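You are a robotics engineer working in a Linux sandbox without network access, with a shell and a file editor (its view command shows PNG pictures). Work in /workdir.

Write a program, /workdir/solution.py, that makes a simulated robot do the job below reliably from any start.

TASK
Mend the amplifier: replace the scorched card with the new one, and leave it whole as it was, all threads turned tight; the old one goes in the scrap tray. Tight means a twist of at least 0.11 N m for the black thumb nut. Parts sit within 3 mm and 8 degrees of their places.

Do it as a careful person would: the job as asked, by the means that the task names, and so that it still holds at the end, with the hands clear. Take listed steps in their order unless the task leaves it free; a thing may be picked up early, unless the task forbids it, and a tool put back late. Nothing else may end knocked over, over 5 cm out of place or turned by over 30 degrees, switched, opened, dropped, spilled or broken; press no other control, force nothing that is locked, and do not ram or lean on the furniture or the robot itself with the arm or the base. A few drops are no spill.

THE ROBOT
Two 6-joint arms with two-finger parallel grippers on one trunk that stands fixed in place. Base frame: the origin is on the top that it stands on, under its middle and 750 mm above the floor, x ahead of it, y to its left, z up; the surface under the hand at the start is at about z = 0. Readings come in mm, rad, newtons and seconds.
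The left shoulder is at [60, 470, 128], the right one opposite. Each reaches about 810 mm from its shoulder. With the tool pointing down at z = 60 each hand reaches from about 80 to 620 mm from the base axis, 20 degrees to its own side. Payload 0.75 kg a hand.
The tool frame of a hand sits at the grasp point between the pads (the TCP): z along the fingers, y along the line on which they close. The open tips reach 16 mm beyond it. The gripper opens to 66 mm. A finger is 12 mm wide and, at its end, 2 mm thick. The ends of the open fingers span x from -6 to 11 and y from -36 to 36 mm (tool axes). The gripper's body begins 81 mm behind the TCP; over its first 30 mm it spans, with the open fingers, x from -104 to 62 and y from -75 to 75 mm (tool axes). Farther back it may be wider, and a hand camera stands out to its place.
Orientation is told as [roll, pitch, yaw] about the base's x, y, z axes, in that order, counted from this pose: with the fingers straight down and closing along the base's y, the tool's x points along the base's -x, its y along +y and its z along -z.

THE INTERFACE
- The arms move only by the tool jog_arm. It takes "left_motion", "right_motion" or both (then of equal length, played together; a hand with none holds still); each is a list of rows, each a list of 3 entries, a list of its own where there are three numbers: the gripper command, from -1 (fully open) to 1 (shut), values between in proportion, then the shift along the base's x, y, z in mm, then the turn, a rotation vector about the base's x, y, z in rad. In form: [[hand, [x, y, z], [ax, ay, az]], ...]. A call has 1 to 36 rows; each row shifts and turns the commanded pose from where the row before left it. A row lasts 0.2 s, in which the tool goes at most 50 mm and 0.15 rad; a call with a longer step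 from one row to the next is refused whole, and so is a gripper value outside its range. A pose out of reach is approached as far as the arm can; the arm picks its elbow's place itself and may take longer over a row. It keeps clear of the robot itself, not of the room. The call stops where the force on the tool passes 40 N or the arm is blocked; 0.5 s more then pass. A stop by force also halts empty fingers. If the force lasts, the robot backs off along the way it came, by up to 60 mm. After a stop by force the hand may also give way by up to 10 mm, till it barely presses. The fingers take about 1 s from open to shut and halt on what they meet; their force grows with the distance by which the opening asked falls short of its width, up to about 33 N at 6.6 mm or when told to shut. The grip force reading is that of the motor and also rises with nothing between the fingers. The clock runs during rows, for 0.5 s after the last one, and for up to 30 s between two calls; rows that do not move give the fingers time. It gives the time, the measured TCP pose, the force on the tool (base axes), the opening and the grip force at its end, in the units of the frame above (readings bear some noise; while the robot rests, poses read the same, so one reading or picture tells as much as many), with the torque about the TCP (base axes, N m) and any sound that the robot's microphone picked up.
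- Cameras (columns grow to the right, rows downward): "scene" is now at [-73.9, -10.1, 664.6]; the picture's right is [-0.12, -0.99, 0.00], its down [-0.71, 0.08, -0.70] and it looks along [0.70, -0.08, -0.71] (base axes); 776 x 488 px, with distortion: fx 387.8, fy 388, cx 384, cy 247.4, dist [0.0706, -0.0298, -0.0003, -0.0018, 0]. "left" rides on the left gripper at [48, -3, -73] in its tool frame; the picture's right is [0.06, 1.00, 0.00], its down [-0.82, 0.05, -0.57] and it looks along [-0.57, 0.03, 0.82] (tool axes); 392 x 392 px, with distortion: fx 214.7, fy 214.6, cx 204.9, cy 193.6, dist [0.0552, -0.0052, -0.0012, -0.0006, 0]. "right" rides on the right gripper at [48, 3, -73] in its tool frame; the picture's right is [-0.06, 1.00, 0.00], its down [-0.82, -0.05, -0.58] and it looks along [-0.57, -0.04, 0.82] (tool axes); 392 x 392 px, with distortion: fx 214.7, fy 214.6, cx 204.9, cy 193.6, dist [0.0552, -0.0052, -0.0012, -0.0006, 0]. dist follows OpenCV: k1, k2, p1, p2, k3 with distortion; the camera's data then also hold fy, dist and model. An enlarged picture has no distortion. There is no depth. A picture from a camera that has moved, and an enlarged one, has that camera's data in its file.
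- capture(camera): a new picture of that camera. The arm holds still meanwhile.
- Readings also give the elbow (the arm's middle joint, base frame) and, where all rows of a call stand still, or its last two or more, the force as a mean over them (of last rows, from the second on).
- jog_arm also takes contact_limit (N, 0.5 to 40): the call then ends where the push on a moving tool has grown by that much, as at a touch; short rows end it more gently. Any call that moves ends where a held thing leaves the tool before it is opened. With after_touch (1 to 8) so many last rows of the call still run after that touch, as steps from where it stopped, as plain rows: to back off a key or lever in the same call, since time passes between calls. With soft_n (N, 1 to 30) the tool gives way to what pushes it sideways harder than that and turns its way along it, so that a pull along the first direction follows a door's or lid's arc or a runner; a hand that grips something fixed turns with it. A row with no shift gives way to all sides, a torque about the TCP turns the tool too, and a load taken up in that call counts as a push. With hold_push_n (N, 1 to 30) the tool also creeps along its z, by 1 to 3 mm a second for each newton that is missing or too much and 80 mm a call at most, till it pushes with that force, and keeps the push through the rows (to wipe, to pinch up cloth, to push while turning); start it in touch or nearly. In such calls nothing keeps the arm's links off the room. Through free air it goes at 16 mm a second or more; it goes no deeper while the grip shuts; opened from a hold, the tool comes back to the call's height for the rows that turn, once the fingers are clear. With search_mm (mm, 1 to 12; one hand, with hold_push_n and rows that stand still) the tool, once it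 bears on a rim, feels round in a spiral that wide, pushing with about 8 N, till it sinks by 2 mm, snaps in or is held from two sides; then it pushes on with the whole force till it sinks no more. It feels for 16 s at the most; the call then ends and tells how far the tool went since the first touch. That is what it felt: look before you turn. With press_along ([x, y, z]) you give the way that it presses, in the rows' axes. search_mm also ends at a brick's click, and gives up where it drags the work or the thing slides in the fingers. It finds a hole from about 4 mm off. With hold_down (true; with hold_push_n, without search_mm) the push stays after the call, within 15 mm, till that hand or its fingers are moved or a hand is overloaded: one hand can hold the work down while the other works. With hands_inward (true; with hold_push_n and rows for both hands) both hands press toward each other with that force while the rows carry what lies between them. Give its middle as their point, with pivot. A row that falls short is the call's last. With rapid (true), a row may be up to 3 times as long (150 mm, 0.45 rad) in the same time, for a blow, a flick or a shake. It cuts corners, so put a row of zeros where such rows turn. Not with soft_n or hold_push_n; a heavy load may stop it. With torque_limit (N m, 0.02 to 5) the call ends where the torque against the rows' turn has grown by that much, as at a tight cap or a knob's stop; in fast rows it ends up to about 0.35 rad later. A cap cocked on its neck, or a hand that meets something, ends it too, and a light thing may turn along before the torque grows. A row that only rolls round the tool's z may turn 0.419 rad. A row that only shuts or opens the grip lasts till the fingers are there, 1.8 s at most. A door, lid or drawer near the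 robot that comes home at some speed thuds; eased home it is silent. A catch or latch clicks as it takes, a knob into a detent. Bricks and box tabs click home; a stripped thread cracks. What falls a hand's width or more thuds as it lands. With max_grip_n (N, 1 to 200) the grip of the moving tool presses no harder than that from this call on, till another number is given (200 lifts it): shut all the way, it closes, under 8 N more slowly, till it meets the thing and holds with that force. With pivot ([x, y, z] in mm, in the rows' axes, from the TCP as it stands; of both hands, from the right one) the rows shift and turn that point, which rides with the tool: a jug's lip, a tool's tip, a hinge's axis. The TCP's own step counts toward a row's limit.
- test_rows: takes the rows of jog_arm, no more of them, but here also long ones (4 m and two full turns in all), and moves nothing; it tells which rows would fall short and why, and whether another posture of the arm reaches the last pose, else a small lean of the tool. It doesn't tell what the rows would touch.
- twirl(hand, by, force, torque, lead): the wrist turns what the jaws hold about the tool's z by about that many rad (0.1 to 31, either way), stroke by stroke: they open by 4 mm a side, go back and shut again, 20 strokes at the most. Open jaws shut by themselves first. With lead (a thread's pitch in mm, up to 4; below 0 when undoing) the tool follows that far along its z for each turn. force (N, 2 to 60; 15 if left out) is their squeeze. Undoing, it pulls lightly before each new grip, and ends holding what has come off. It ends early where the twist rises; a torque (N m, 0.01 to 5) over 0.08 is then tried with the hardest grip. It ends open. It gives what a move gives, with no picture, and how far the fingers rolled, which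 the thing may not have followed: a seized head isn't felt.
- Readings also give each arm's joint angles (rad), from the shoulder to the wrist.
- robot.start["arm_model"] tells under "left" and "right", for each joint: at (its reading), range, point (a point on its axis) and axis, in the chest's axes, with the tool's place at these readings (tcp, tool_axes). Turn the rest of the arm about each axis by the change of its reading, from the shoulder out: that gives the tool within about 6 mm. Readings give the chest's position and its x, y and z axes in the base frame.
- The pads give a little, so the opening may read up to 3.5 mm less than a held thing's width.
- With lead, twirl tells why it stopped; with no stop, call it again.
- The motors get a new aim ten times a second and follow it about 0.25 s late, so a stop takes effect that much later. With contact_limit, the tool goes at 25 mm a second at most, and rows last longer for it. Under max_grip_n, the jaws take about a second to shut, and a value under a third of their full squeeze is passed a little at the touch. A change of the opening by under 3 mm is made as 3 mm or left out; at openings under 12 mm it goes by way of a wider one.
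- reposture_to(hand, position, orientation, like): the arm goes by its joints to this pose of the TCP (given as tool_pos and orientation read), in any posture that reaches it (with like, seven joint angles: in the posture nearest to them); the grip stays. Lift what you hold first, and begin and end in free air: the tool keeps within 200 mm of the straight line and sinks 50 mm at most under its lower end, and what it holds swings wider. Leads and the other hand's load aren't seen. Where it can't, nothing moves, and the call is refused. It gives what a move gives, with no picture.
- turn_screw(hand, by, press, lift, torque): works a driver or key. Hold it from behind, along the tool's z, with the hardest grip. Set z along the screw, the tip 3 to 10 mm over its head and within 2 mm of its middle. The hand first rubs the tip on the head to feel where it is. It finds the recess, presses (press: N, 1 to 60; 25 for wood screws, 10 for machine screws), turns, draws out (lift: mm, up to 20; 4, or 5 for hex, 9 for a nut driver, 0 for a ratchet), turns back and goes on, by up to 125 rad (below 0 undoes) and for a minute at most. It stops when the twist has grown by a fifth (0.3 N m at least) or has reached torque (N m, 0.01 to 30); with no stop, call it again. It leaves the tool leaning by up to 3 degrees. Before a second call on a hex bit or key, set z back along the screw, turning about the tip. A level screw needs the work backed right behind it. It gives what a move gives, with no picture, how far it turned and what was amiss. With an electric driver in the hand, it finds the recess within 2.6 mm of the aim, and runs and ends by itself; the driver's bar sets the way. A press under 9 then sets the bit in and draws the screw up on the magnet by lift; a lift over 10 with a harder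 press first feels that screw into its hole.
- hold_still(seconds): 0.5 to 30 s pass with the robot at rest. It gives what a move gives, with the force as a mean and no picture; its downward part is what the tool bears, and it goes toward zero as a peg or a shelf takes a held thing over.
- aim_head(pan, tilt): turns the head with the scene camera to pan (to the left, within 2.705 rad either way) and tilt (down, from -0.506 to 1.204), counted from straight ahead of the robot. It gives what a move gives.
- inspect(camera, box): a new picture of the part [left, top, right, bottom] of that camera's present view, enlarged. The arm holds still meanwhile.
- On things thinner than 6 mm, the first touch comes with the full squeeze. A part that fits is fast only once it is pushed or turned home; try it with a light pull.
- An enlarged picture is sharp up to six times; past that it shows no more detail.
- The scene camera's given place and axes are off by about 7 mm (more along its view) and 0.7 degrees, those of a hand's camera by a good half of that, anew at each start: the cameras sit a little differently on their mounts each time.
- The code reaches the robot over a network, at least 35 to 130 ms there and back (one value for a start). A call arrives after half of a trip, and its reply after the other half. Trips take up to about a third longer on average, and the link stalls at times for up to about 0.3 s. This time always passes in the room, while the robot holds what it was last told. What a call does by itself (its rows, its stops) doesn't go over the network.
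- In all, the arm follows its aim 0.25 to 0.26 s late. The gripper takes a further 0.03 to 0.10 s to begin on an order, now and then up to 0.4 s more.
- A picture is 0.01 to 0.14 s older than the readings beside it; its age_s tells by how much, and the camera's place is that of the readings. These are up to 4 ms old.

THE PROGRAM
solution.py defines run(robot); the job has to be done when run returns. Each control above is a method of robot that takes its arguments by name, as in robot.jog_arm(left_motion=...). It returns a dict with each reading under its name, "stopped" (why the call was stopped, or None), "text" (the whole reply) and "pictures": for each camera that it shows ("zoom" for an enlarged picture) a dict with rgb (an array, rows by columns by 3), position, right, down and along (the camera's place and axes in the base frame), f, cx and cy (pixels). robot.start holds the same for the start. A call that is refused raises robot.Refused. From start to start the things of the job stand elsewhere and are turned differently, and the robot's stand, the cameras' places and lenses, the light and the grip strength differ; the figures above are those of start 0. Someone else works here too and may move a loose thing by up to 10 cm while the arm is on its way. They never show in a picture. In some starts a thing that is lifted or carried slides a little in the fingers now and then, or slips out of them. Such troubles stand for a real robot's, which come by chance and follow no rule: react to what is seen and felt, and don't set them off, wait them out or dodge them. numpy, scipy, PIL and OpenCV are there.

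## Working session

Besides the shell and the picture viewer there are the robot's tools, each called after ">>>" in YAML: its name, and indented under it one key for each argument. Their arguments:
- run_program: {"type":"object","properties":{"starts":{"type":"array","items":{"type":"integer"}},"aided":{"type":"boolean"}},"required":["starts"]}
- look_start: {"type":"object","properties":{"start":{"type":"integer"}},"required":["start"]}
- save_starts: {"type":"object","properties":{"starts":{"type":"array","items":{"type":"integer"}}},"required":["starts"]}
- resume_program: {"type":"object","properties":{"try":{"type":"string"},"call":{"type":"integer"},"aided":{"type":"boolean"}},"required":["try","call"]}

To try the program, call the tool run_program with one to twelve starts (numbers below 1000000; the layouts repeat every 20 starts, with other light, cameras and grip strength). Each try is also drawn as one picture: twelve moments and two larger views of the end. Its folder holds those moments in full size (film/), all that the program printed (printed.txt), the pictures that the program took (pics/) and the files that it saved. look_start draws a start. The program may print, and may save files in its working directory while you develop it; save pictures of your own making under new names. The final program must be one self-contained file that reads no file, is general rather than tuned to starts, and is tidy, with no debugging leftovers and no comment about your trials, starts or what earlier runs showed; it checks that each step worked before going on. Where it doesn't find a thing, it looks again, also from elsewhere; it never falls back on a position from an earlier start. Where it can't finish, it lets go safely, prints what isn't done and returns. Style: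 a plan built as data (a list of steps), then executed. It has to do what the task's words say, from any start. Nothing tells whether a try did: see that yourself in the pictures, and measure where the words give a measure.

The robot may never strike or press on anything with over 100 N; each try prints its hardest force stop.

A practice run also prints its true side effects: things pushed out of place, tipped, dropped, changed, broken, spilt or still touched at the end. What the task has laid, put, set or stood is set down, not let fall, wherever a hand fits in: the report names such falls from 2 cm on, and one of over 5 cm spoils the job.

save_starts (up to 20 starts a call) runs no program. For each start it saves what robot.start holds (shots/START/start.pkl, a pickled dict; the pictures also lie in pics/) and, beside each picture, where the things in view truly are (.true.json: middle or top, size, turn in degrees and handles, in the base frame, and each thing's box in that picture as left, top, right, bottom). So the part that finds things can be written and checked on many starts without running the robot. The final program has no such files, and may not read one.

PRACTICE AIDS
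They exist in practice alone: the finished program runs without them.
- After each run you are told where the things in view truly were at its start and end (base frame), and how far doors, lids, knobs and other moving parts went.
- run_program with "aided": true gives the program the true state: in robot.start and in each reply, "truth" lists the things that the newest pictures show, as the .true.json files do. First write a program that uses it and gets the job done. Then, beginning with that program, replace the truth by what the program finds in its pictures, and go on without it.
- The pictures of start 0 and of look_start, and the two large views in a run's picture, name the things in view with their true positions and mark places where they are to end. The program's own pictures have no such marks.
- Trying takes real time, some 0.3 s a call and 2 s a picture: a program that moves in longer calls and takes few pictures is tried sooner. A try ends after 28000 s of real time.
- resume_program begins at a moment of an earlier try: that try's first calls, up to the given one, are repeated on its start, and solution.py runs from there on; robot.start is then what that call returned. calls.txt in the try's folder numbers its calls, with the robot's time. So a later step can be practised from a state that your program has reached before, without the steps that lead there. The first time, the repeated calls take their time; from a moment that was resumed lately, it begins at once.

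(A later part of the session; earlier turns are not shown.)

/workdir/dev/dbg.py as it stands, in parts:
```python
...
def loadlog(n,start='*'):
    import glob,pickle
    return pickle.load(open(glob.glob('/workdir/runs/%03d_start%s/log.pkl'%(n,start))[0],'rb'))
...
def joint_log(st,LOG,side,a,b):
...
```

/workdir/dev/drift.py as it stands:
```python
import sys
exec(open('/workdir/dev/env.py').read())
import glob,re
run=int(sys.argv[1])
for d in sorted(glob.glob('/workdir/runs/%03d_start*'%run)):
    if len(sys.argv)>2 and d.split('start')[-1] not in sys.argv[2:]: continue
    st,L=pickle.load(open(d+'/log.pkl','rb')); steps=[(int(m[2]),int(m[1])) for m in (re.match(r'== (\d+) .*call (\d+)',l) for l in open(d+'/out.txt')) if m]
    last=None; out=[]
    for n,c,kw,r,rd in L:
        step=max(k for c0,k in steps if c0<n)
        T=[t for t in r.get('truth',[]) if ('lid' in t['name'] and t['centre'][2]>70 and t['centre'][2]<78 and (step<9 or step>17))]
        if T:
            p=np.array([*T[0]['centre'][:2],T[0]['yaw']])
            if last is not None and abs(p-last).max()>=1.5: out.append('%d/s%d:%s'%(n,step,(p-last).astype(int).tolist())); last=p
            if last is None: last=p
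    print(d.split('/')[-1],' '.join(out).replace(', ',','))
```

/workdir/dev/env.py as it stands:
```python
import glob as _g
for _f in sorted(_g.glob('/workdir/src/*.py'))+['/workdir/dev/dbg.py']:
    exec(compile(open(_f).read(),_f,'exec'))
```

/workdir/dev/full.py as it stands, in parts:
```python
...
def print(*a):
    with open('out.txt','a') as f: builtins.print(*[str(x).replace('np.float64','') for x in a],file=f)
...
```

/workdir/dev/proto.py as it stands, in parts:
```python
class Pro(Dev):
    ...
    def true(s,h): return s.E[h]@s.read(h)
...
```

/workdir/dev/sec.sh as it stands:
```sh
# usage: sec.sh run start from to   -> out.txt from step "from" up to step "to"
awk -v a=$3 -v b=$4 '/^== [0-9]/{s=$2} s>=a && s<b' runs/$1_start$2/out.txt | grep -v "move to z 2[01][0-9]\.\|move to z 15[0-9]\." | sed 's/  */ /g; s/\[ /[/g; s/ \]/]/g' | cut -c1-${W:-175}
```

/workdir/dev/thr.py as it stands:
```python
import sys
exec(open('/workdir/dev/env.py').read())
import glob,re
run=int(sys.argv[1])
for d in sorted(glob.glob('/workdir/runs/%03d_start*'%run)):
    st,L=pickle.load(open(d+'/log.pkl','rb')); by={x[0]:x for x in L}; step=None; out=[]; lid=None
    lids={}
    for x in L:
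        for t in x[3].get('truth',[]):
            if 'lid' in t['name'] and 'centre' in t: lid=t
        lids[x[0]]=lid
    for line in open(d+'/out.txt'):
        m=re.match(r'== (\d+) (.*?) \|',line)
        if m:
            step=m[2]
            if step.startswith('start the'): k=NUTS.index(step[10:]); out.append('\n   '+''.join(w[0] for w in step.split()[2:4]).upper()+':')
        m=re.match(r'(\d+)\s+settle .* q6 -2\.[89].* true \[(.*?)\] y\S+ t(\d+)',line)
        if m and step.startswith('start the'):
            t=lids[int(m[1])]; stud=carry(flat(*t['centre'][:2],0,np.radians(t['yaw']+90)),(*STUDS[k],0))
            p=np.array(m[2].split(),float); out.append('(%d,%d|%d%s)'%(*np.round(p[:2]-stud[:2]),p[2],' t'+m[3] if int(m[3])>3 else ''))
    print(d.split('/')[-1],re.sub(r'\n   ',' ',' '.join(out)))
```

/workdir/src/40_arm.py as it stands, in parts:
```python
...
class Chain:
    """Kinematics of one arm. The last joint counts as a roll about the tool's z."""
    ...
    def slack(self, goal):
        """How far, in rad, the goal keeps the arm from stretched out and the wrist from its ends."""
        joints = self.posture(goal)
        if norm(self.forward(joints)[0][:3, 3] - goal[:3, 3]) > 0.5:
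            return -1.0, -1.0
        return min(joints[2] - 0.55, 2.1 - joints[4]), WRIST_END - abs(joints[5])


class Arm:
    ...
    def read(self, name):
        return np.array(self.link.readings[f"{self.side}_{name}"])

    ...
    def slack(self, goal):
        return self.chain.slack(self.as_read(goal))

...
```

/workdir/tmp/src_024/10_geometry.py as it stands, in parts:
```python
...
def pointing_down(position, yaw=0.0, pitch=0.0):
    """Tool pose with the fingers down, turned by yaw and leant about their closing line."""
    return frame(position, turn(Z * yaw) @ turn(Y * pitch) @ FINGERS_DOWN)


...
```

View /workdir/tmp/a.png

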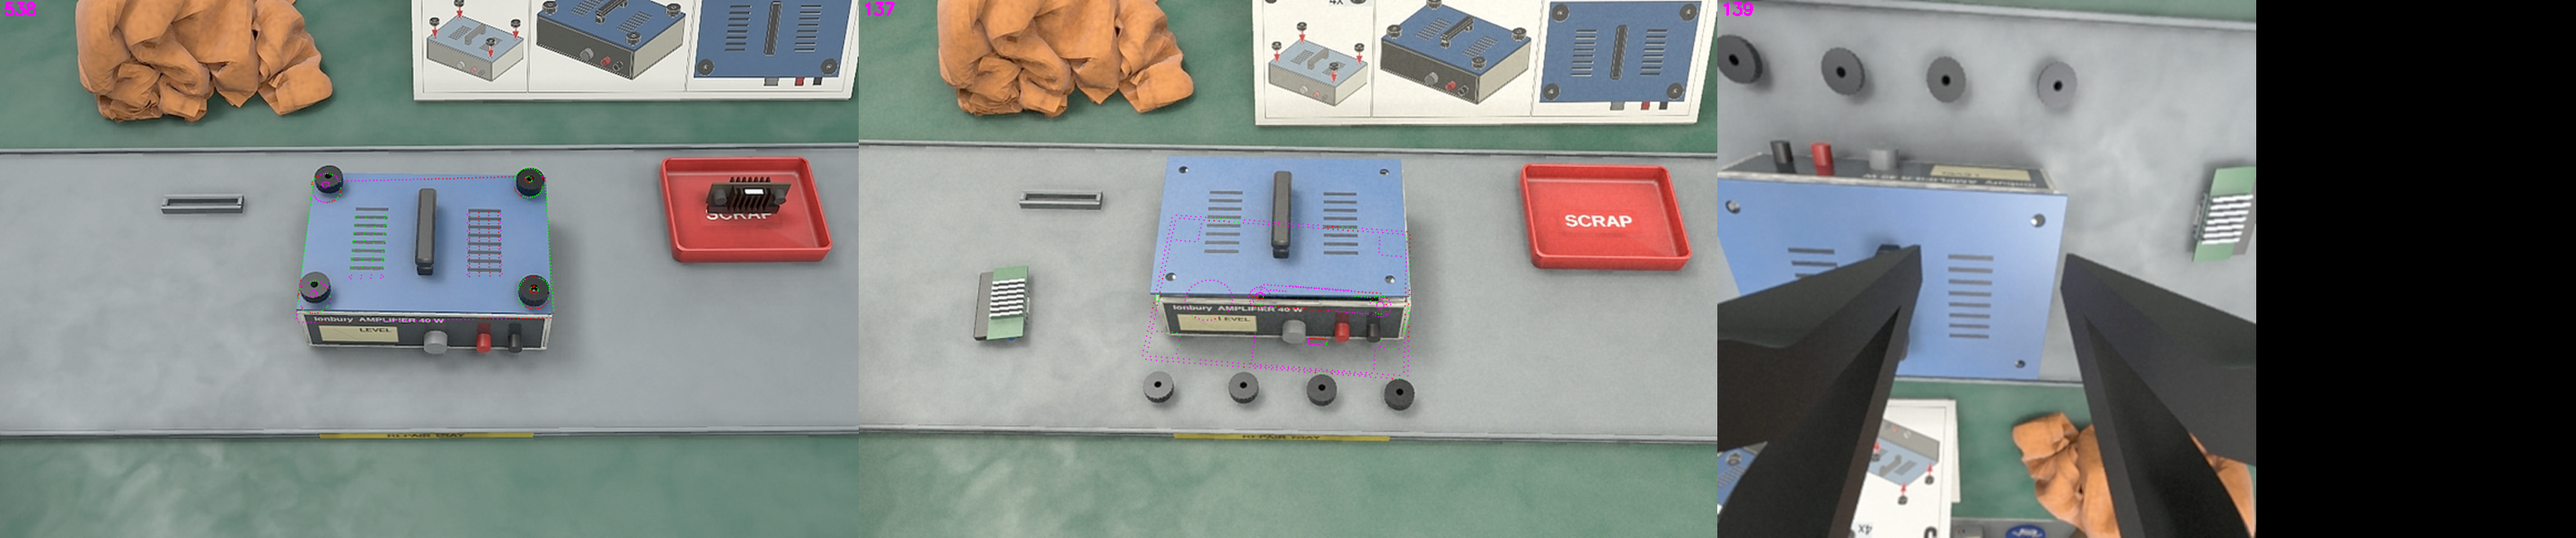

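```bash
cd /workdir && W=200 bash dev/sec.sh 024 14 22 23 | head -40; cat dev/thr2.py | head -40; grep -l "held thing left" runs/*/out.txt
```

```text
== 22 start the front right nut | call 417 t 828 real 3268
421 recognise dark 39/0.83 34/0.71 34/0.71 9/0.25 7/0.16 [(array([223.1, -19.8, 3.7]), 1)] near [228.4 42.7 4.5]
423 pick_up:front right nut 34 0.71 [0. -1.2 -0.1 0. 0. -0.]
425 pick_up:front right nut 35 0.72 [-0. -0.4 -0.1 0. 0.1 0.]
432 settle 1.8 r [228.9 43.6 23.3] q6 1.24 gap 35.8 F [3.1 10.2 -0.3]
433 grip r [228.5 42.7 21.] q6 1.25 gap 20.7 F [6.4 14.8 1.9] est [229.1 44.3 5.5] true [223. 43. 12.] y-144 t0
434 move to z 47.0 r [227.8 41.4 48.8] q6 1.24 gap 20.7 F [-0.1 0. -5.9] est [228.4 43.1 33.3] true [222. 41. 40.] y-144 t1
435 gauge:front right nut 25 0.72 [0.3 -1.5 -0.2 0. 0. -0.]
437 fix 71 0.89 [-0.7 2.1 0.8 0.5 -0.2 2.9]
439 fix 67 0.84 [0. -0.2 -0.2 -0.4 0.2 0.2]
440 gauge:front right nut 30 0.86 [0. -0. -0.1 0. 0.1 0.]
450 settle 2.3 r [290.4 -10.7 91.] q6 -2.91 gap 20.7 F [3.9 8.1 1.2] est [290. -11.4 75.2] true [280. -11. 82.] y86 t1
451 move to z 83.3 r [290. -11.3 90.2] q6 -2.91 gap 20.7 F [4.1 8. 11.] est [289.5 -11.7 74.3] true [280. -11. 81.] y86 t1
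453 move to z 93.4 r [287.6 -11.1 92.5] q6 2.91 gap 20.0 F [1.7 2.5 -4.2] est [287.4 -11.7 76.6] true [277. -16. 85.] y137 t12
460 settle 0.9 r [292.2 -10.3 91.8] q6 -2.91 gap 20.0 F [5.6 10.5 1.8] est [291.8 -10.8 76.] true [280. -14. 84.] y110 t11
461 STOPPED stopped in row 4 (right hand): the held thing left the tool; the comma
Trouble while trying to start the front right nut: stopped in row 4 (right hand): the held thing left the tool; the commanded pose is now the measured one
464 move to z 220.4 l [230.3 464.2 221.] q6 -0.04 gap 36.3 F [-3.9 -1.9 -4.4]
467 move to z 106.6 r [290.2 -11. 105.7] q6 -2.92 gap 36.3 F [-0.1 -0.9 -5.7]
471 relocate 432 0.94 [-11.3 4.1 0. 0.1 0.1 2.7]
474 recognise dark 9/0.26 9/0.21 7/0.20 5/0.10 4/0.10 [] near [289.3 -12.5 66.]
475 recognise dark 17/0.48 10/0.25 8/0.18 8/0.17 7/0.16 [] near [289.3 -12.5 4.]
477 recognise dark 36/0.76 21/0.45 20/0.42 16/0.35 8/0.17 [(array([221.1, -101.5, 3.3]), 3)] near [358.4 -114.2 4.]
479 recognise dark 35/0.75 35/0.74 17/0.37 4/0.13 4/0.10 [(array([230.4, -103.5, 0.6]), 3)] near [221.1 -101.5 3.3]
481 pick_up:front right nut 25 0.52 [-0.5 -0. 0.3 0. -0. -0.]
483 pick_up:front right nut 27 0.56 [-0.1 -0.3 -0.2 0. -0. -0.]
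489 settle 1.7 r [230.5 -103.4 20.8] q6 1.08 gap 36.0 F [3.3 8.1 1.9]
490 grip r [230.4 -103.4 20.9] q6 1.08 gap 20.5 F [-2. -2.7 -0.4] est [229.9 -103.8 0.8] true [222. -102. 12.] y25 t179
491 move to z 46.9 r [231.7 -100.1 47.3] q6 1.08 gap 20.5 F [-0.2 -0.4 -5.2] est [231.2 -100.5 27.2] true [223. -98. 39.] y25 t179
492 gauge:front right nut 20 0.57 [0.3 0.3 0.1 -0. 0. -0.]
494 fix 84 0.85 [6.7 -2.1 0.5 0.5 0.2 -2.9]
496 fix 71 0.86 [-0. -0.1 -0.6 -0.4 -0.3 0.2]
497 gauge:front right nut 20 0.58 [-0. -0. -0. 0. 0. -0.]
507 settle 30.1 r [281.2 -10.8 92.1] q6 -2.91 gap 20.5 F [4.6 9. 2.] est [281.3 -10.6 72.] true [279. -12. 84.] y-110 t180
508 move to z 87.6 r [282.4 -10. 89.3] q6 -2.90 gap 20.5 F [4.9 10.1 6.1] est [282.6 -9.7 69.2] true [280. -11. 81.] y-110 t179
510 move to z 94.4 r [280.5 -6.9 96.6] q6 2.91 gap 20.5 F [-1.3 -3.5 -5.3] est [280.7 -6.5 76.5] true [278. -9. 88.] y-83 t179
513 settle 0.8 r [284. -9.1 95.1] q6 -2.92 gap 20.5 F [-4. -8.5 -0.2] est [284.3 -8.8 75.] true [281. -10. 87.] y-109 t179
514 move to z 87.6 r [283.8 -8.6 88.5] q6 -2.92 gap 20.5 F [0.8 2.9 3.] est [284.1 -8.2 68.4] true [281. -10. 80.] y-109 t179
516 move to z 91.3 r [284. -7.2 92.5] q6 2.90 gap 20.5 F [-1.4 -2.3 -4.9] est [284.1 -6.8 72.4] true [282. -9. 84.] y-84 t179
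526 settle 3.0 r [279. -9.5 96.5] q6 -2.90 gap 20.5 F [0.1 0.5 -1.6] est [279.3 -9.2 76.4] true [276. -11. 88.] y-111 t180
import sys
exec(open('/workdir/dev/env.py').read())
import glob,re
for run in map(int,sys.argv[1:]):
  for d in sorted(glob.glob('/workdir/runs/%03d_start*'%run)):
    st,L=pickle.load(open(d+'/log.pkl','rb')); by={x[0]:x for x in L}; step=''; out=[]; first=False
    for line in open(d+'/out.txt'):
        m=re.match(r'== (\d+) (.*?) \|',line)
        if m: step=m[2]; first=step.startswith('start the'); armed=False
        if first and re.match(r'(\d+)\s+settle .* q6 -2\.[89].* true',line): armed=True; continue
        m=re.match(r'(\d+)\s+move to z \S+ (\w) .* F \[(.*?)\] est \[(.*?)\] true \[(.*?)\]',line)
        if m and first and armed:
            n=int(m[1]); side={'l':'left','r':'right'}[m[2]]; est=np.array(m[4].split(),float); true=np.array(m[5].split(),float); first=False
            r1=by[n+1][3]; dz=r1[side+'_tool_pos'][2]-by[n][3][side+'_tool_pos'][2]
            T=min([t for t in r1['truth'] if 'nut' in t['name']],key=lambda t:norm(np.array(t['centre'])-true))
            out.append('%s est%.1f true%d F%.0f > %.1f true%d |'%(''.join(w[0] for w in step.split()[2:4]).upper(),est[2]-66,true[2]-73,float(m[3].split()[2]),est[2]-66+dz,T['centre'][2]-73))
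    if out: print(d.split('/')[-1][2:].replace('_start','/'),' '.join(out))
runs/016_start5/out.txt
runs/019_start15/out.txt
runs/023_start3/out.txt
runs/024_start0/out.txt
runs/024_start1/out.txt
runs/024_start14/out.txt
runs/024_start6/out.txt
```

```bash
cd /workdir && for r in 019_start15 023_start3 024_start0 024_start1; do echo "#### $r"; grep -B6 -A1 "STOPPED.*held thing left" runs/$r/out.txt | sed 's/  */ /g' | cut -c1-170; done; cat runs/024_start0/printed.txt | tail; ls runs/024_start0
```

```text
#### 019_start15
65 put_aside:rear left nut 17 0.56 [ 0.2 0.6 0.6 0. -0. -0. ]
== 5 undo the front right nut | call 65 t 172 real 435
69 fix 143 0.75 [ 0.6 0.2 -0.5 -0. -0.1 0.5]
71 fix 141 0.76 [-0. 0.4 -0.1 0.2 -0.1 0.2]
79 settle 1.1 r [293.4 -60.4 85.3] q6 2.91 gap 36.0 F [1.7 4.6 1. ]
80 grip r [292.9 -60.8 85.2] q6 2.91 gap 20.5 F [-1.5 -2.4 0. ] est [293.5 -58.7 66. ] true [289. -61. 73.] y-90 t0
81 STOPPED stopped in row 3 (right hand): the held thing left the tool; the comma
Trouble while trying to undo the front right nut: stopped in row 3 (right hand): the held thing left the tool; the commanded pose is now the measured one
--
88 move to z 150.0 r [294. -60.8 150.5] q6 2.12 gap 35.8 F [-0.1 0.2 -4.2]
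91 recognise blue 367/0.86 [(array([344.6, 22.4, -0.1]), 0)] near [345. 22. 0.]
94 fix 140 0.72 [-0.4 -0.3 -0.1 -0.2 -0. -0.5]
96 fix 137 0.77 [ 0.3 0. 0.2 0.4 -0.1 0.1]
99 settle 0.8 r [294.3 -59.4 85.2] q6 2.92 gap 35.8 F [1. 1.8 0.6]
100 grip r [293.1 -59.4 85. ] q6 2.91 gap 20.5 F [-3.2 -3.6 0.6] est [293.8 -58.7 66. ] true [289. -61. 73.] y152 t0
101 STOPPED stopped in row 14 (right hand): the held thing left the tool; the comm
Trouble while trying to undo the front right nut: stopped in row 14 (right hand): the held thing left the tool; the commanded pose is now the measured one
--
108 move to z 150.0 r [299.9 -58.1 146.7] q6 -2.93 gap 36.0 F [ 0. 0.2 -5. ]
111 recognise blue 377/0.89 [(array([339.9, 15.4, -0. ]), 1)] near [344.6 22.4 0. ]
114 fix 148 0.76 [-0.3 -0.8 -0.2 -0.4 0.2 -0.2]
116 fix 128 0.75 [ 0.3 0.7 0. 0.3 -0.2 0.2]
118 settle 1.5 r [290.5 -66.9 85.3] q6 2.93 gap 36.0 F [-0.8 0.3 3. ]
119 grip r [289.3 -66.4 85.1] q6 2.92 gap 20.6 F [ 0.1 -0.5 2.9] est [289.8 -66.1 66. ] true [285. -69. 73.] y153 t0
120 STOPPED stopped in row 7 (right hand): the held thing left the tool; the comma
Trouble while trying to undo the front right nut: stopped in row 7 (right hand): the held thing left the tool; the commanded pose is now the measured one
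--
127 move to z 150.0 r [282.3 -68. 146.1] q6 0.43 gap 36.0 F [ 1.6 0.7 -5.4]
130 recognise blue 372/0.87 [(array([345. , 18.7, -0.1]), 4)] near [339.9 15.4 0. ]
133 fix 148 0.73 [-0.4 -0.2 0.1 -0.2 0. -0.1]
135 fix 139 0.77 [ 0.1 0.1 -0.3 0.2 -0.1 0.1]
138 settle 0.9 r [298.9 -66.6 84.1] q6 2.91 gap 36.0 F [3.9 5.8 2. ]
139 grip r [298.5 -67.1 84. ] q6 2.91 gap 20.6 F [1.4 0.2 1.3] est [299.3 -65.4 66. ] true [295. -68. 73.] y156 t0
140 STOPPED stopped in row 13 (right hand): the held thing left the tool; the comm
Trouble while trying to undo the front right nut: stopped in row 13 (right hand): the held thing left the tool; the commanded pose is now the measured one
#### 023_start3
255 fix 286 0.65 [-0.3 0.2 0.4 0.2 0.2 0.2]
258 recognise blue 327/0.96 [(array([ 99.6, 193.4, -1.4]), -2)] near [103.3 191. -1. ]
260 hold:lid 165 0.93 [ 2.9 -0.8 0.2 0. -0.3 1.1]
262 hold:lid 130 0.92 [ 0.2 -0. 0.2 -0.1 0. 0.1]
264 settle 1.4 l [105. 193.2 23.9] q6 -1.43 gap 36.0 F [ 1. 2.1 -1. ]
265 grip l [104.7 193.4 24.2] q6 -1.43 gap 13.6 F [ 0.4 2. -0.5] est [102.7 192.5 -1. ] true [102. 192. 13.] y-92 t0
266 STOPPED stopped in row 5 (left hand): the held thing left the tool; the comman
Trouble while trying to put the lid on: stopped in row 5 (left hand): the held thing left the tool; the commanded pose is now the measured one
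#### 024_start0
211 pick_up:lying card 93 0.38 [-0.9 0.3 -0.2 0.3 3.6 -0.2]
213 settle 2.0 l [287.5 225.6 33.9] q6 2.35 gap 51.8 F [ 2.8 -2.9 -3.9]
214 grip l [287.3 225.1 34. ] q6 2.35 gap 30.8 F [ 0.2 -1.2 0.3] est [289.4 225.1 6.8] true [275. 220. 14.] y-94 t90
215 move to z 60.0 l [288.1 224.7 60.7] q6 2.35 gap 30.8 F [ 0. 1. -5.8] est [290.3 224.8 33.5] true [276. 220. 41.] y-94 t90
216 gauge:lying card 147 0.78 [-0.6 0.3 -0.2 -0.1 0.6 -0. ]
216 gauge:lying card 83 0.43 [ 0.7 -0.3 -0.4 -0.1 -0.9 -0.1]
217 STOPPED stopped in row 12 (left hand): the held thing left the tool; the comma
217 SOUND thud
#### 024_start1
350 move to z 86.4 l [290.8 153.4 93.1] q6 -2.91 gap 20.2 F [-2.5 1.7 14.1] est [290.8 153.4 74.2] true [283. 150. 78.] y65 t0
352 move to z 96.8 l [292.7 153.2 95.8] q6 2.91 gap 20.2 F [ 3.1 -3.6 -19.1] est [292.7 153.1 76.9] true [284. 148. 81.] y91 t1
Trouble while trying to start the front left nut: the front left nut doesn't take the thread
354 move to z 213.6 r [ 228.2 -449.6 211.4] q6 0.10 gap 36.1 F [-1.2 -1.2 -5.2]
355 move to z 211.4 r [ 229. -449.3 211.6] q6 0.10 gap 36.1 F [ 1. -0.6 1.1]
357 move to z 150.0 l [293.3 153. 146.3] q6 2.90 gap 20.5 F [ 3. -4.1 -20.6] est [293.3 153. 127.3] true [283. 149. 131.] y92 t17
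358 STOPPED stopped in row 7 (left hand): the held thing left the tool; the comman
Trouble while trying to start the front left nut: stopped in row 7 (left hand): the held thing left the tool; the commanded pose is now the measured one
--
382 move to z 115.7 l [264.3 138.6 108.8] q6 2.28 gap 20.9 F [ 4.8 -5.5 -20.2] est [264.8 138.8 88.5] true [256. 133. 96.] y171 t6
383 gauge:front left nut 14 0.38 [ 0.3 0.2 -1.9 0. -0. -0. ]
Trouble while trying to start the front left nut: the front left nut isn't seen where it should be
385 move to z 216.6 r [ 230.9 -449.7 215.9] q6 0.10 gap 36.1 F [-3.1 -1.7 -6. ]
386 move to z 215.9 r [ 231.4 -449.6 216. ] q6 0.10 gap 36.1 F [ 0.7 -2.1 -1.7]
388 move to z 150.0 l [264.9 139.9 142.2] q6 2.28 gap 20.9 F [ 3. -3.4 -19.8] est [265.3 140.4 121.9] true [257. 134. 128.] y174 t17
389 STOPPED stopped in row 7 (left hand): the held thing left the tool; the comman
Trouble while trying to start the front left nut: stopped in row 7 (left hand): the held thing left the tool; the commanded pose is now the measured one
calls.txt
film
film.png
log.pkl
out.txt
pics
printed.txt
solution.py
states.pkl
```

```bash
cd /workdir && python3 dev/thr2.py 23 24; python3 dev/drift.py 23 | cut -c1-260; python3 dev/thr.py 23 | cut -c1-250
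```

```text
3/12 FL est3.7 true5 F10 > 2.5 true4 |
3/2 FL est6.4 true8 F13 > 6.2 true8 |
3/3 FL est6.2 true7 F9 > 3.2 true4 | RL est4.7 true5 F6 > 3.7 true4 | FR est6.8 true8 F2 > 3.7 true5 | RR est4.7 true5 F11 > 3.8 true4 |
3/5 FL est5.8 true7 F9 > 2.6 true4 | RL est7.8 true7 F8 > 6.6 true6 | FR est4.3 true5 F10 > 3.3 true4 | RR est4.7 true5 F5 > 4.3 true4 |
4/0 FL est3.8 true5 F10 > 2.5 true4 | RL est8.3 true8 F13 > 4.1 true4 | FR est3.6 true5 F2 > 2.8 true4 | RR est4.6 true5 F5 > 3.9 true4 |
4/1 FL est3.8 true5 F9 > 2.7 true4 |
4/10 FL est5.4 true5 F14 > 3.7 true4 | RL est8.5 true8 F11 > 3.8 true4 | FR est4.0 true5 F5 > 3.1 true4 | RR est7.8 true8 F11 > 3.6 true4 |
4/11 FL est6.7 true8 F12 > 3.2 true5 | RL est4.9 true5 F11 > 3.8 true4 | FR est8.2 true8 F15 > 4.0 true4 | RR est7.7 true8 F9 > 5.0 true4 |
4/14 FL est7.9 true8 F15 > 1.2 true4 | RL est8.0 true8 F10 > 4.3 true4 | FR est8.3 true8 F11 > 6.5 true7 |
4/15 FL est7.5 true8 F13 > 2.9 true5 | RL est7.8 true8 F13 > 3.3 true4 | FR est7.9 true8 F14 > 4.2 true5 | RR est7.6 true8 F14 > 3.5 true4 |
4/4 FL est4.8 true5 F12 > 3.8 true4 | RL est8.5 true5 F10 > 7.3 true4 | FR est7.2 true8 F7 > 3.4 true4 | RR est10.4 true8 F16 > 5.8 true4 |
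4/7 FL est6.8 true8 F12 > 3.4 true5 | RL est5.2 true5 F7 > 3.7 true4 | FR est7.5 true8 F9 > 3.7 true4 | RR est8.3 true8 F12 > 4.3 true4 |
4/8 FL est3.1 true5 F9 > 1.8 true4 | RL est4.6 true5 F6 > 3.7 true4 | FR est4.4 true5 F5 > 3.6 true4 | RR est4.8 true5 F9 > 3.9 true4 |
4/9 FL est6.5 true7 F6 > 2.4 true4 | RL est4.4 true5 F4 > 3.7 true4 | FR est4.5 true5 F10 > 3.8 true4 | RR est8.7 true8 F12 > 4.4 true4 |
023_start0 
023_start12 
023_start15 
023_start16 
023_start2 302/s18:[0,-2,0] 438/s19:[-1,2,-1]
023_start3 307/s18:[-1,-2,-1] 384/s20:[-1,2,2] 496/s24:[-1,-2,-1]
023_start5 308/s18:[-2,0,1] 511/s24:[-2,0,0] 531/s24:[-2,-1,-1]
023_start9 
023_start0 
023_start12  FL: (0,-1|84)
023_start15 
023_start16 
023_start2  FL: (2,0|83) (3,0|85) (0,0|84)
023_start3  FL: (0,-1|83)  RL: (0,-1|82)  FR: (1,2|86)  RR: (0,0|82)
023_start5  FL: (1,-1|83)  RL: (-1,0|82) (1,0|81) (-2,0|83)  FR: (-1,1|82)  RR: (-1,-1|82) (5,1|82) (0,1|83)
023_start9 
```

```bash
cd /workdir && W=190 bash dev/sec.sh 023 2 18 19 | tail -22; W=190 bash dev/sec.sh 023 5 20 21 | tail -16;  W=190 bash dev/sec.sh 023 5 24 25 | tail -14
```

```text
== 18 start the front left nut | call 301 t 581 real 1734
304 recognise dark 42/0.89 41/0.86 24/0.51 9/0.26 [(array([223.7, 45.6, 4.5]), 0)] near [224.3 105.3 4.4]
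306 hold:front left nut 35 0.72 [0.4 -0.1 -0.3 0. 0. -0.]
308 hold:front left nut 34 0.71 [-0.1 0.1 -0. 0. 0. 0.]
309 settle 1.1 l [225.7 105. 24.7] q6 -1.22 gap 35.6 F [0.2 -0.8 2.4]
310 grip l [225.6 104.7 24.6] q6 -1.22 gap 20.5 F [1.5 -4.3 -0.3] est [225.3 105.6 5.2] true [224. 99. 12.] y-41 t0
311 move to z 50.6 l [225.5 105.3 51.8] q6 -1.22 gap 20.5 F [-0.4 -0.6 -5.6] est [225.2 106.3 32.4] true [224. 100. 39.] y-41 t0
312 gauge:front left nut 26 0.75 [-0.1 -1.1 -0.2 0. 0. -0.]
314 fix 95 0.85 [0.7 -1.1 -0.3 -0.2 -0.5 -0.2]
316 fix 76 0.90 [-0. -0.1 1.4 -0.2 0.3 0.1]
317 gauge:front left nut 28 0.79 [0. -0. -0. 0. 0. -0.]
319 settle 1.8 l [290.4 156.2 94.9] q6 -2.92 gap 20.5 F [3.2 -4.8 1.8] est [290.5 155.6 75.2] true [291. 149. 83.] y68 t1
320 move to z 87.1 l [290.8 155.4 92.1] q6 -2.92 gap 20.5 F [1.2 -2.2 12.6] est [291. 154.7 72.4] true [292. 149. 81.] y68 t1
322 move to z 96.9 l [286.4 153.8 97.1] q6 2.93 gap 20.5 F [-0.2 -0.8 -4.5] est [286.8 153. 77.4] true [287. 147. 86.] y92 t1
325 settle 1.2 l [291.5 156.1 95.8] q6 -2.90 gap 20.5 F [5.2 -5.5 -1.6] est [291.5 155.4 76.1] true [292. 149. 85.] y66 t0
326 move to z 87.1 l [292.4 155.6 91.8] q6 -2.90 gap 20.5 F [1.3 -1.2 12.8] est [292.5 154.9 72.1] true [293. 149. 81.] y66 t0
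328 move to z 96.6 l [285.8 152.8 96.] q6 2.90 gap 20.5 F [2.1 -2.4 -4.2] est [286.3 152.2 76.3] true [287. 146. 85.] y92 t0
332 settle 2.0 l [288.1 155.4 95.] q6 -2.91 gap 20.5 F [4.4 -5.1 -3.3] est [288.2 154.8 75.3] true [289. 149. 84.] y65 t0
333 move to z 87.1 l [288.7 154.6 91.4] q6 -2.90 gap 20.5 F [0.2 -0.7 11.1] est [288.8 153.9 71.7] true [289. 148. 81.] y65 t0
335 move to z 93.0 l [287.5 157.6 88.1] q6 2.92 gap 20.5 F [2.3 -2.6 -14.4] est [287.8 157.2 68.4] true [289. 151. 78.] y91 t0
336 move to z 95.0 l [287.3 158.1 88.8] q6 2.92 gap 20.5 F [0.7 -0.1 -15.6] est [287.6 157.7 69.1] true [288. 151. 78.] y91 t0
368 grip l [212.8 93.4 24.9] q6 -1.15 gap 20.4 F [0. -1.4 0.1] est [211.4 94.5 6.3] true [224. 111. 12.] y-43 t0
369 move to z 50.9 l [212.7 94. 51.1] q6 -1.15 gap 20.4 F [-0.7 -0.8 -6.1] est [211.3 95.2 32.5] true [224. 111. 38.] y-43 t0
370 gauge:rear left nut 27 0.76 [0.4 -0.3 -0.2 0. 0. -0.]
372 fix 94 0.90 [-0.4 0.7 1. 2.1 0.3 0.3]
374 fix 55 0.92 [0. 0.1 -0.4 -0.4 -0.1 0.]
375 gauge:rear left nut 26 0.77 [-0. -0. -0. -0. 0. 0.]
378 settle 1.6 l [376.4 86.6 94.] q6 -2.92 gap 20.4 F [-7.5 8.8 -0.8] est [376.5 86.2 75.1] true [389. 101. 82.] y74 t1
379 move to z 86.4 l [377.1 86.5 92.7] q6 -2.91 gap 20.4 F [6.7 -5.6 8.1] est [377.4 85.9 73.8] true [390. 101. 80.] y74 t0
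381 move to z 96.5 l [377.4 86.7 97.7] q6 2.92 gap 20.4 F [1. -0.5 -5.3] est [377.9 86.3 78.8] true [390. 101. 85.] y100 t1
387 settle 1.4 l [378.6 86.4 94.9] q6 -2.92 gap 20.4 F [-1.8 3.1 -1.5] est [379. 85.9 76.] true [391. 101. 81.] y72 t1
388 move to z 86.4 l [379.5 84.8 94.5] q6 -2.91 gap 20.4 F [4.3 -4.4 13.5] est [380. 84.1 75.6] true [392. 99. 81.] y72 t3
390 move to z 98.6 l [374.6 82.9 99.7] q6 2.92 gap 20.4 F [1.4 0.3 -5.8] est [375. 82.4 80.8] true [388. 98. 87.] y98 t0
395 settle 1.3 l [375.3 86.8 95.1] q6 -2.91 gap 20.4 F [-2. 3. -1.3] est [375.6 86.4 76.2] true [388. 101. 83.] y72 t0
396 move to z 86.4 l [376.3 86.6 92.2] q6 -2.91 gap 20.4 F [2.5 -2.5 13.2] est [376.6 86.1 73.3] true [389. 101. 80.] y72 t1
398 move to z 93.9 l [374.5 88. 89.7] q6 2.91 gap 20.4 F [-6.5 7.1 -12.8] est [374.9 87.8 70.8] true [387. 104. 78.] y98 t0
399 move to z 95.9 l [374.6 87.9 89.9] q6 2.92 gap 20.4 F [-2.5 1.6 -11.7] est [375. 87.7 71.] true [387. 104. 78.] y98 t0
501 fix 85 0.93 [-0.9 3.8 -0.5 2. 0.6 0.3]
503 fix 54 0.95 [-0.7 -0. -0.2 0.1 0.1 0.1]
504 gauge:rear right nut 26 0.75 [-0. -0. 0. 0. -0. 0.]
508 settle 0.6 r [377.3 -76.1 93.9] q6 -2.91 gap 20.4 F [6.3 8.1 2.5] est [377.2 -76.1 75.1] true [390. -59. 82.] y55 t2
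509 move to z 86.3 r [377.4 -75.1 89.5] q6 -2.91 gap 20.4 F [5.2 6.6 5.3] est [377.4 -75. 70.7] true [390. -58. 78.] y55 t0
511 move to z 94.1 r [376.4 -75.3 89.7] q6 2.91 gap 20.4 F [-11.2 -12.8 -11.7] est [376.4 -75.3 70.9] true [389. -58. 78.] y82 t0
512 move to z 96.1 r [375. -74.9 92.2] q6 2.91 gap 20.4 F [-7.1 -5.4 -14.6] est [374.9 -74.9 73.4] true [388. -58. 80.] y82 t1
515 settle 1.5 r [378.9 -76.2 94.] q6 -2.91 gap 20.4 F [5.5 7.2 3.1] est [379.1 -76.1 75.2] true [392. -59. 82.] y55 t1
516 move to z 86.3 r [379.2 -75.9 93.] q6 -2.91 gap 20.4 F [-1.7 -2. 10.3] est [379.4 -75.7 74.2] true [392. -59. 81.] y55 t1
518 move to z 92.4 r [381.4 -82.5 91.3] q6 2.91 gap 20.4 F [-3.9 -5. -3.4] est [381.2 -82.8 72.5] true [394. -66. 80.] y81 t1
528 settle 0.4 r [375.7 -76.2 94.] q6 -2.90 gap 20.4 F [1. 1.6 -0.8] est [375.7 -76.2 75.2] true [388. -59. 83.] y55 t1
529 move to z 86.3 r [375.7 -76.2 89.2] q6 -2.90 gap 20.4 F [5.2 4.9 4.4] est [375.7 -76.1 70.4] true [388. -60. 78.] y54 t0
531 move to z 93.4 r [372.9 -77.2 88.7] q6 2.92 gap 20.4 F [-4.1 -5. -7.2] est [372.8 -77.2 69.9] true [385. -61. 77.] y81 t0
532 move to z 95.4 r [372.5 -77.4 88.8] q6 2.91 gap 20.4 F [0.8 1.4 -12.1] est [372.4 -77.5 70.] true [385. -61. 77.] y82 t0
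```

```bash
cd /workdir && cat > /tmp/a.py <<'EOF'
exec(open('/workdir/dev/env.py').read())
st,L=loadlog(24,2)
for side in ('left','right'):
    ch=Chain(st['arm_model'][side],np.array(st['chest position']))
    for p in [(391,-11),(400,-5),(391,51),(400,45),(340,-30),(340,70),(340,42)]:
        print(side,p,[round(float(ch.slack(pointing_down((*p,z)))[0]),2) for z in (85,95,105,115,130,150)])
import glob,json
for s in range(20):
    f=glob.glob('shots/%d/pics/*scene.true.json'%s)[0]; T=json.load(open(f)); T=T if isinstance(T,list) else T.get('things',T)
    print(s,[(t['name'][:9],t.get('centre'),t.get('yaw')) for t in T if any(k in t['name'] for k in('lid','new card'))])
EOF
python3 /tmp/a.py; bash dev/sec.sh 024 2 5 7 | head -20; bash dev/sec.sh 024 14 7 8 | head
```

```text
left (391, -11) [-0.22, -1.0, -1.0, -1.0, -1.0, -1.0]
left (400, -5) [-0.24, -1.0, -1.0, -1.0, -1.0, -1.0]
left (391, 51) [0.46, 0.43, 0.41, 0.38, 0.33, 0.25]
left (400, 45) [0.37, 0.34, 0.31, 0.28, 0.23, 0.14]
left (340, -30) [0.04, -0.01, -0.07, -0.15, -1.0, -1.0]
left (340, 70) [0.77, 0.75, 0.73, 0.7, 0.65, 0.59]
left (340, 42) [0.62, 0.6, 0.58, 0.55, 0.51, 0.45]
right (391, -11) [0.14, 0.1, 0.06, 0.01, -0.1, -1.0]
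right (400, -5) [-0.01, -0.07, -0.15, -0.3, -1.0, -1.0]
right (391, 51) [-1.0, -1.0, -1.0, -1.0, -1.0, -1.0]
right (400, 45) [-1.0, -1.0, -1.0, -1.0, -1.0, -1.0]
right (340, -30) [0.55, 0.53, 0.51, 0.48, 0.44, 0.37]
right (340, 70) [-1.0, -1.0, -1.0, -1.0, -1.0, -1.0]
right (340, 42) [-0.21, -1.0, -1.0, -1.0, -1.0, -1.0]
0 [('amplifier', [340.0, 20.0, 76.0], -90.0), ('new card', [509.0, 78.0, 9.0], 171.0)]
1 [('amplifier', [340.0, 70.0, 76.0], -90.0), ('new card', [322.0, 261.0, 14.0], 135.0)]
2 [('amplifier', [340.0, 70.0, 76.0], -90.0), ('new card', [274.0, 253.0, 14.0], 77.0)]
3 [('amplifier', [340.0, 20.0, 76.0], -90.0), ('new card', [430.0, 255.0, 14.0], 4.0)]
4 [('amplifier', [340.0, 20.0, 76.0], -90.0), ('new card', [289.0, 178.0, 14.0], -92.0)]
5 [('amplifier', [340.0, 20.0, 76.0], -90.0), ('new card', [315.0, 237.0, 14.0], -171.0)]
6 [('amplifier', [340.0, 20.0, 76.0], -90.0), ('new card', [295.0, 247.0, 14.0], 7.0)]
7 [('amplifier', [340.0, 20.0, 76.0], -90.0), ('new card', [316.0, 237.0, 14.0], 73.0)]
8 [('amplifier', [340.0, 20.0, 76.0], -90.0), ('new card', [326.0, 193.0, 14.0], -23.0)]
9 [('amplifier', [340.0, -30.0, 76.0], -90.0), ('new card', [342.0, 197.0, 14.0], -153.0)]
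10 [('amplifier', [340.0, 20.0, 76.0], -90.0), ('new card', [334.0, 240.0, 14.0], 132.0)]
11 [('amplifier', [340.0, 20.0, 76.0], -90.0), ('new card', [308.0, 249.0, 14.0], -151.0)]
12 [('amplifier', [340.0, 20.0, 76.0], -90.0), ('new card', [398.0, 153.0, 14.0], 157.0)]
13 [('amplifier', [340.0, 20.0, 76.0], -90.0), ('new card', [291.0, 188.0, 14.0], -36.0)]
14 [('amplifier', [340.0, 70.0, 76.0], -90.0), ('new card', [310.0, 304.0, 14.0], 46.0)]
15 [('amplifier', [340.0, 20.0, 76.0], -90.0), ('new card', [436.0, 83.0, 14.0], 107.0)]
16 [('amplifier', [340.0, 20.0, 76.0], -90.0), ('new card', [376.0, 220.0, 15.0], -79.0)]
17 [('amplifier', [340.0, 20.0, 76.0], -90.0), ('new card', [314.0, 251.0, 14.0], -3.0)]
18 [('amplifier', [340.0, 20.0, 76.0], -90.0), ('new card', [362.0, 238.0, 14.0], 152.0)]
19 [('amplifier', [340.0, 20.0, 76.0], -90.0), ('new card', [265.0, 188.0, 14.0], 169.0)]
== 5 undo the front right nut | call 66 t 171 real 664
70 fix 178 0.80 [-1.3 2.1 0.3 -0.1 -0.3 0.6]
72 fix 178 0.82 [0.3 -0.2 -0.1 0.1 -0.2 -0.1]
74 settle 1.3 r [288.9 -6.1 85.2] q6 2.92 gap 36.0 F [8.4 13. 0.3]
75 grip r [290.9 -6.4 85.1] q6 2.92 gap 20.5 F [1.9 3. -0.6] est [289.6 -6.8 66.] true [288. -9. 73.] y-89 t0
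83 move to z 95.6 r [290.7 -6.1 94.4] q6 -2.92 gap 20.5 F [0.6 1.1 -6.3] est [289.2 -6.5 74.8] true [287. -9. 82.] y68 t1
84 move to z 104.4 r [290.9 -6.2 104.2] q6 -2.92 gap 20.5 F [0.8 1.3 -5.1] est [289.4 -6.6 84.6] true [287. -9. 92.] y68 t1
== 6 put the front right nut aside | call 84 t 238 real 931
87 move to z 20.6 r [222.2 44.6 24.6] q6 1.24 gap 20.5 F [0.1 4.8 13.9] est [223.5 43.7 5.] true [218. 43. 12.] y-162 t0
90 put_aside:front right nut 37 0.76 [-2. 0.2 0.5 -0. 0. 0.]
== 7 undo the rear right nut | call 90 t 247 real 982
93 fix 126 0.83 [-3.3 -1.9 1. 0.1 0.8 -0.4]
95 fix 100 0.80 [0.2 -0.2 -0.1 0.2 0.2 0.]
97 settle 0.4 r [391.4 -10. 85.5] q6 2.92 gap 35.8 F [12.9 19.9 0.8]
98 grip r [392.8 -10.8 85.2] q6 2.92 gap 20.7 F [-0.9 -1.6 0.] est [391.5 -10.4 66.] true [388. -11. 73.] y-89 t0
106 move to z 96.4 r [393. -9.1 97.6] q6 -2.93 gap 20.4 F [-2.7 -3.5 -1.] est [391.9 -9.3 77.2] true [386. -12. 84.] y58 t1
107 move to z 107.6 r [393. -9.3 103.] q6 -2.93 gap 20.4 F [-13.4 -18.6 -4.5] est [391.8 -9.6 82.6] true [386. -12. 90.] y58 t1
```

```bash
cd /workdir && cat > /tmp/a.py <<'EOF'
exec(open('/workdir/dev/env.py').read())
import glob
for run,s in ((24,14),(24,2),(23,2),(24,1),(24,9)):
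    st,L=loadlog(run,s)
    print(run,s,st['arm_model']['right']['range'][3])
    for side in ('left','right'):
        q=[(rd[side+'_joint angles'][3],n,rd[side+'_tool_pos'],np.degrees(rd[side+'_orientation']).round(1).tolist()) for n,c,kw,r,rd in L if c=='jog_arm']
        print(side,sorted(q)[:2])
st,L=loadlog(24,14)
for n,c,kw,r,rd in L:
    if 91<=n<=108 and c=='jog_arm' and 'right_motion' in kw: print(n,len(kw['right_motion']),rd['right_tool_pos'],np.degrees(rd['right_orientation']).round(1),rd['right_joint angles'],r['text'].split('\n')[-1][:150] if 'reach' in r['text'] else '')
joint_log(st,L,'right',91,108)
EOF
python3 /tmp/a.py; grep -n "== 2[45]" runs/024_start14/out.txt runs/023_start2/out.txt runs/024_start1/out.txt
```

```text
24 14 [0.03491, 3.10669]
left [(1.196, 273, [338.6, 68.7, 132.1], [-0.4, 2.0, 1.2]), (1.216, 116, [341.8, 74.5, 132.9], [-0.2, 1.3, 2.0])]
right [(0.654, 107, [386.7, -9.1, 101.7], [2.6, 0.8, -136.6]), (0.656, 94, [386.4, -10.1, 97.8], [-1.8, -2.0, 2.9])]
24 2 [0.03491, 3.10669]
left [(1.395, 42, [391.3, 156.4, 128.1], [-0.3, 1.5, 6.4]), (1.456, 44, [389.1, 156.2, 104.3], [-0.7, 1.8, 6.1])]
right [(0.714, 15, [310.4, 5.3, 160.5], [-0.1, 0.2, -0.1]), (0.78, 98, [225.2, 31.3, 148.6], [-2.2, 1.4, 0.2])]
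23 2 [0.03491, 3.10669]
left [(1.173, 272, [342.9, 71.9, 134.5], [-0.7, 4.2, 5.2]), (1.218, 120, [340.3, 74.1, 130.8], [-0.1, 1.9, 5.7])]
right [(0.457, 111, [395.8, -18.3, 105.2], [-0.1, -3.4, -139.4]), (0.52, 100, [395.3, -20.5, 101.4], [-1.6, -3.1, -113.8])]
24 1 [0.03491, 3.10669]
left [(0.649, 414, [437.2, 59.4, 169.8], [-5.5, -1.8, 3.3]), (0.667, 424, [199.9, -74.9, 167.6], [-7.0, 0.4, 2.7])]
right [(0.536, 93, [391.2, -11.8, 103.5], [-0.2, 2.3, 0.8]), (0.543, 95, [390.7, -11.9, 101.0], [-2.2, -1.4, -112.8])]
24 9 [0.03491, 3.10669]
left [(0.855, 42, [398.8, 60.5, 136.8], [-0.5, 1.8, 1.9]), (0.895, 372, [386.8, 57.3, 134.9], [-0.8, 2.9, -0.8])]
right [(0.995, 115, [339.9, -32.2, 132.6], [3.0, 4.1, 3.0]), (1.0, 260, [340.5, -31.8, 137.4], [2.7, 2.3, 0.5])]
91 2 [223.6, 47.1, 41.9] [-1.5 -2.8  3.1] [1.285, 0.763, 0.0, 1.018, -0.056, 1.37, 1.241] 
92 9 [392.6, -11.6, 126.5] [ 0.6 -4.5  2.8] [0.963, 0.799, 0.0, 0.667, -0.056, 1.618, 0.909] 
94 3 [386.4, -10.1, 97.8] [-1.8 -2.   2.9] [0.97, 0.855, 0.0, 0.656, -0.045, 1.634, 0.916] 
96 6 [385.5, -10.8, 96.1] [   2.5   -1.3 -111.4] [0.97, 0.855, 0.0, 0.663, -0.047, 1.634, 2.911] 
97 3 [385.8, -10.3, 84.2] [   2.6   -0.4 -111.6] [0.97, 0.836, 0.0, 0.74, -0.045, 1.562, 2.918] 
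98 2 [387.2, -11.1, 83.9] [   2.8   -0.3 -111.7] [0.969, 0.836, 0.0, 0.74, -0.049, 1.56, 2.918] 
99 21 [383.4, -12.2, 84.7] [   2.9    0.  -137. ] [0.974, 0.836, 0.0, 0.738, -0.049, 1.578, -2.92] 
100 31 [384.8, -11.0, 85.5] [   2.8    0.5 -136.7] [0.972, 0.836, 0.0, 0.733, -0.049, 1.573, -2.925] 
101 31 [385.3, -10.5, 87.5] [   2.5    0.9 -136.7] [0.97, 0.831, 0.0, 0.738, -0.045, 1.566, -2.927] 
102 31 [386.6, -9.4, 88.4] [   2.6    1.3 -136.9] [0.97, 0.834, 0.0, 0.73, -0.049, 1.566, -2.923] 
103 31 [384.4, -11.5, 89.4] [   2.7    0.5 -137.1] [0.972, 0.833, 0.0, 0.73, -0.049, 1.581, -2.918] 
104 31 [386.9, -9.0, 90.2] [   2.4    1.4 -137. ] [0.97, 0.833, 0.0, 0.724, -0.047, 1.567, -2.923] 
105 31 [386.4, -9.9, 90.1] [   2.6    1.  -136.8] [0.97, 0.836, 0.0, 0.721, -0.047, 1.578, -2.927] 
106 3 [386.7, -8.9, 96.3] [   2.5    1.3 -136.7] [0.97, 0.836, 0.0, 0.7, -0.047, 1.593, -2.929] 
107 4 [386.7, -9.1, 101.7] [   2.6    0.8 -136.6] [0.97, 0.85, 0.0, 0.654, -0.047, 1.634, -2.932] 
91 2 t 247.8 dq [-0. -2.  3.  1. -5. -0.] cmd-q [ -1. -27.  -5.  -0.   1.  -1.] F [4.3, 15.6, -0.2] 
92 9 t 250.2 dq [-322.   36. -348.    0.  247. -333.] cmd-q [  2.   3. -46.   0.  16.  -6.] F [-2.2, -2.4, -0.3] 
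94 3 t 251.7 dq [ 7. 54. -6.  9. 13.  8.] cmd-q [  5.  -1. -43.   1.  17.   5.] F [-10.6, -17.9, -3.4] 
96 6 t 253.8 dq [   1.    4.   -1.   -2.    5. 1995.] cmd-q [  0. -29.  -4.   1.  -6.  13.] F [-7.1, -11.6, -4.2] 
97 3 t 255.0 dq [ -1. -19.  76.   2. -73.   7.] cmd-q [  1. -44.   4.   1.  -1.  -6.] F [12.9, 19.9, 0.8] 
98 2 t 256.3 dq [-2. -2.  5. -2. -6.  0.] cmd-q [  3. -22. -11.   2.   7.  -1.] F [-0.9, -1.6, 0.0] 
99 21 t 261.1 dq [    4.     2.    -6.    -0.    21. -5838.] cmd-q [ -1. -24.  -5.   2. -15. -13.] F [-2.2, -2.0, 1.3] 
100 31 t 268.8 dq [-1.  1. -4. -1. -5. -5.] cmd-q [ -1. -25.  -4.   3.  -7.  -8.] F [-3.0, -4.9, -0.3] 
101 31 t 276.4 dq [-2. -7.  7.  4. -9. -1.] cmd-q [  1. -18. -13.  -1.   4.  -6.] F [5.6, 7.3, 2.3] 
102 31 t 283.5 dq [  0.   4. -10.  -3.   1.   3.] cmd-q [  1. -21.  -6.   2.   6. -10.] F [7.7, 12.5, 3.2] 
103 31 t 291.1 dq [ 1. -2.  0.  1. 15.  4.] cmd-q [ -0. -19.  -9.   1.  -6. -14.] F [-6.5, -8.1, -0.2] 
104 31 t 298.4 dq [ -2.   2.  -7.   2. -11.  -3.] cmd-q [  2. -21.  -5.  -0.   8. -11.] F [5.2, 7.0, 1.6] 
105 31 t 305.8 dq [ 0.  3. -5. -1. 10. -3.] cmd-q [  1. -24.  -3.   1.   1.  -8.] F [8.7, 14.2, 5.8] 
106 3 t 306.9 dq [  0.  -1. -19.   1.  14.  -2.] cmd-q [  1. -23. -14.  -1.   6.   1.] F [-2.7, -3.5, -1.0] 
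107 4 t 308.3 dq [ -0.  14. -44.  -0.  39.  -4.] cmd-q [  2. -16. -12.   0.  -0.   2.] F [-13.4, -18.6, -4.5] 
```

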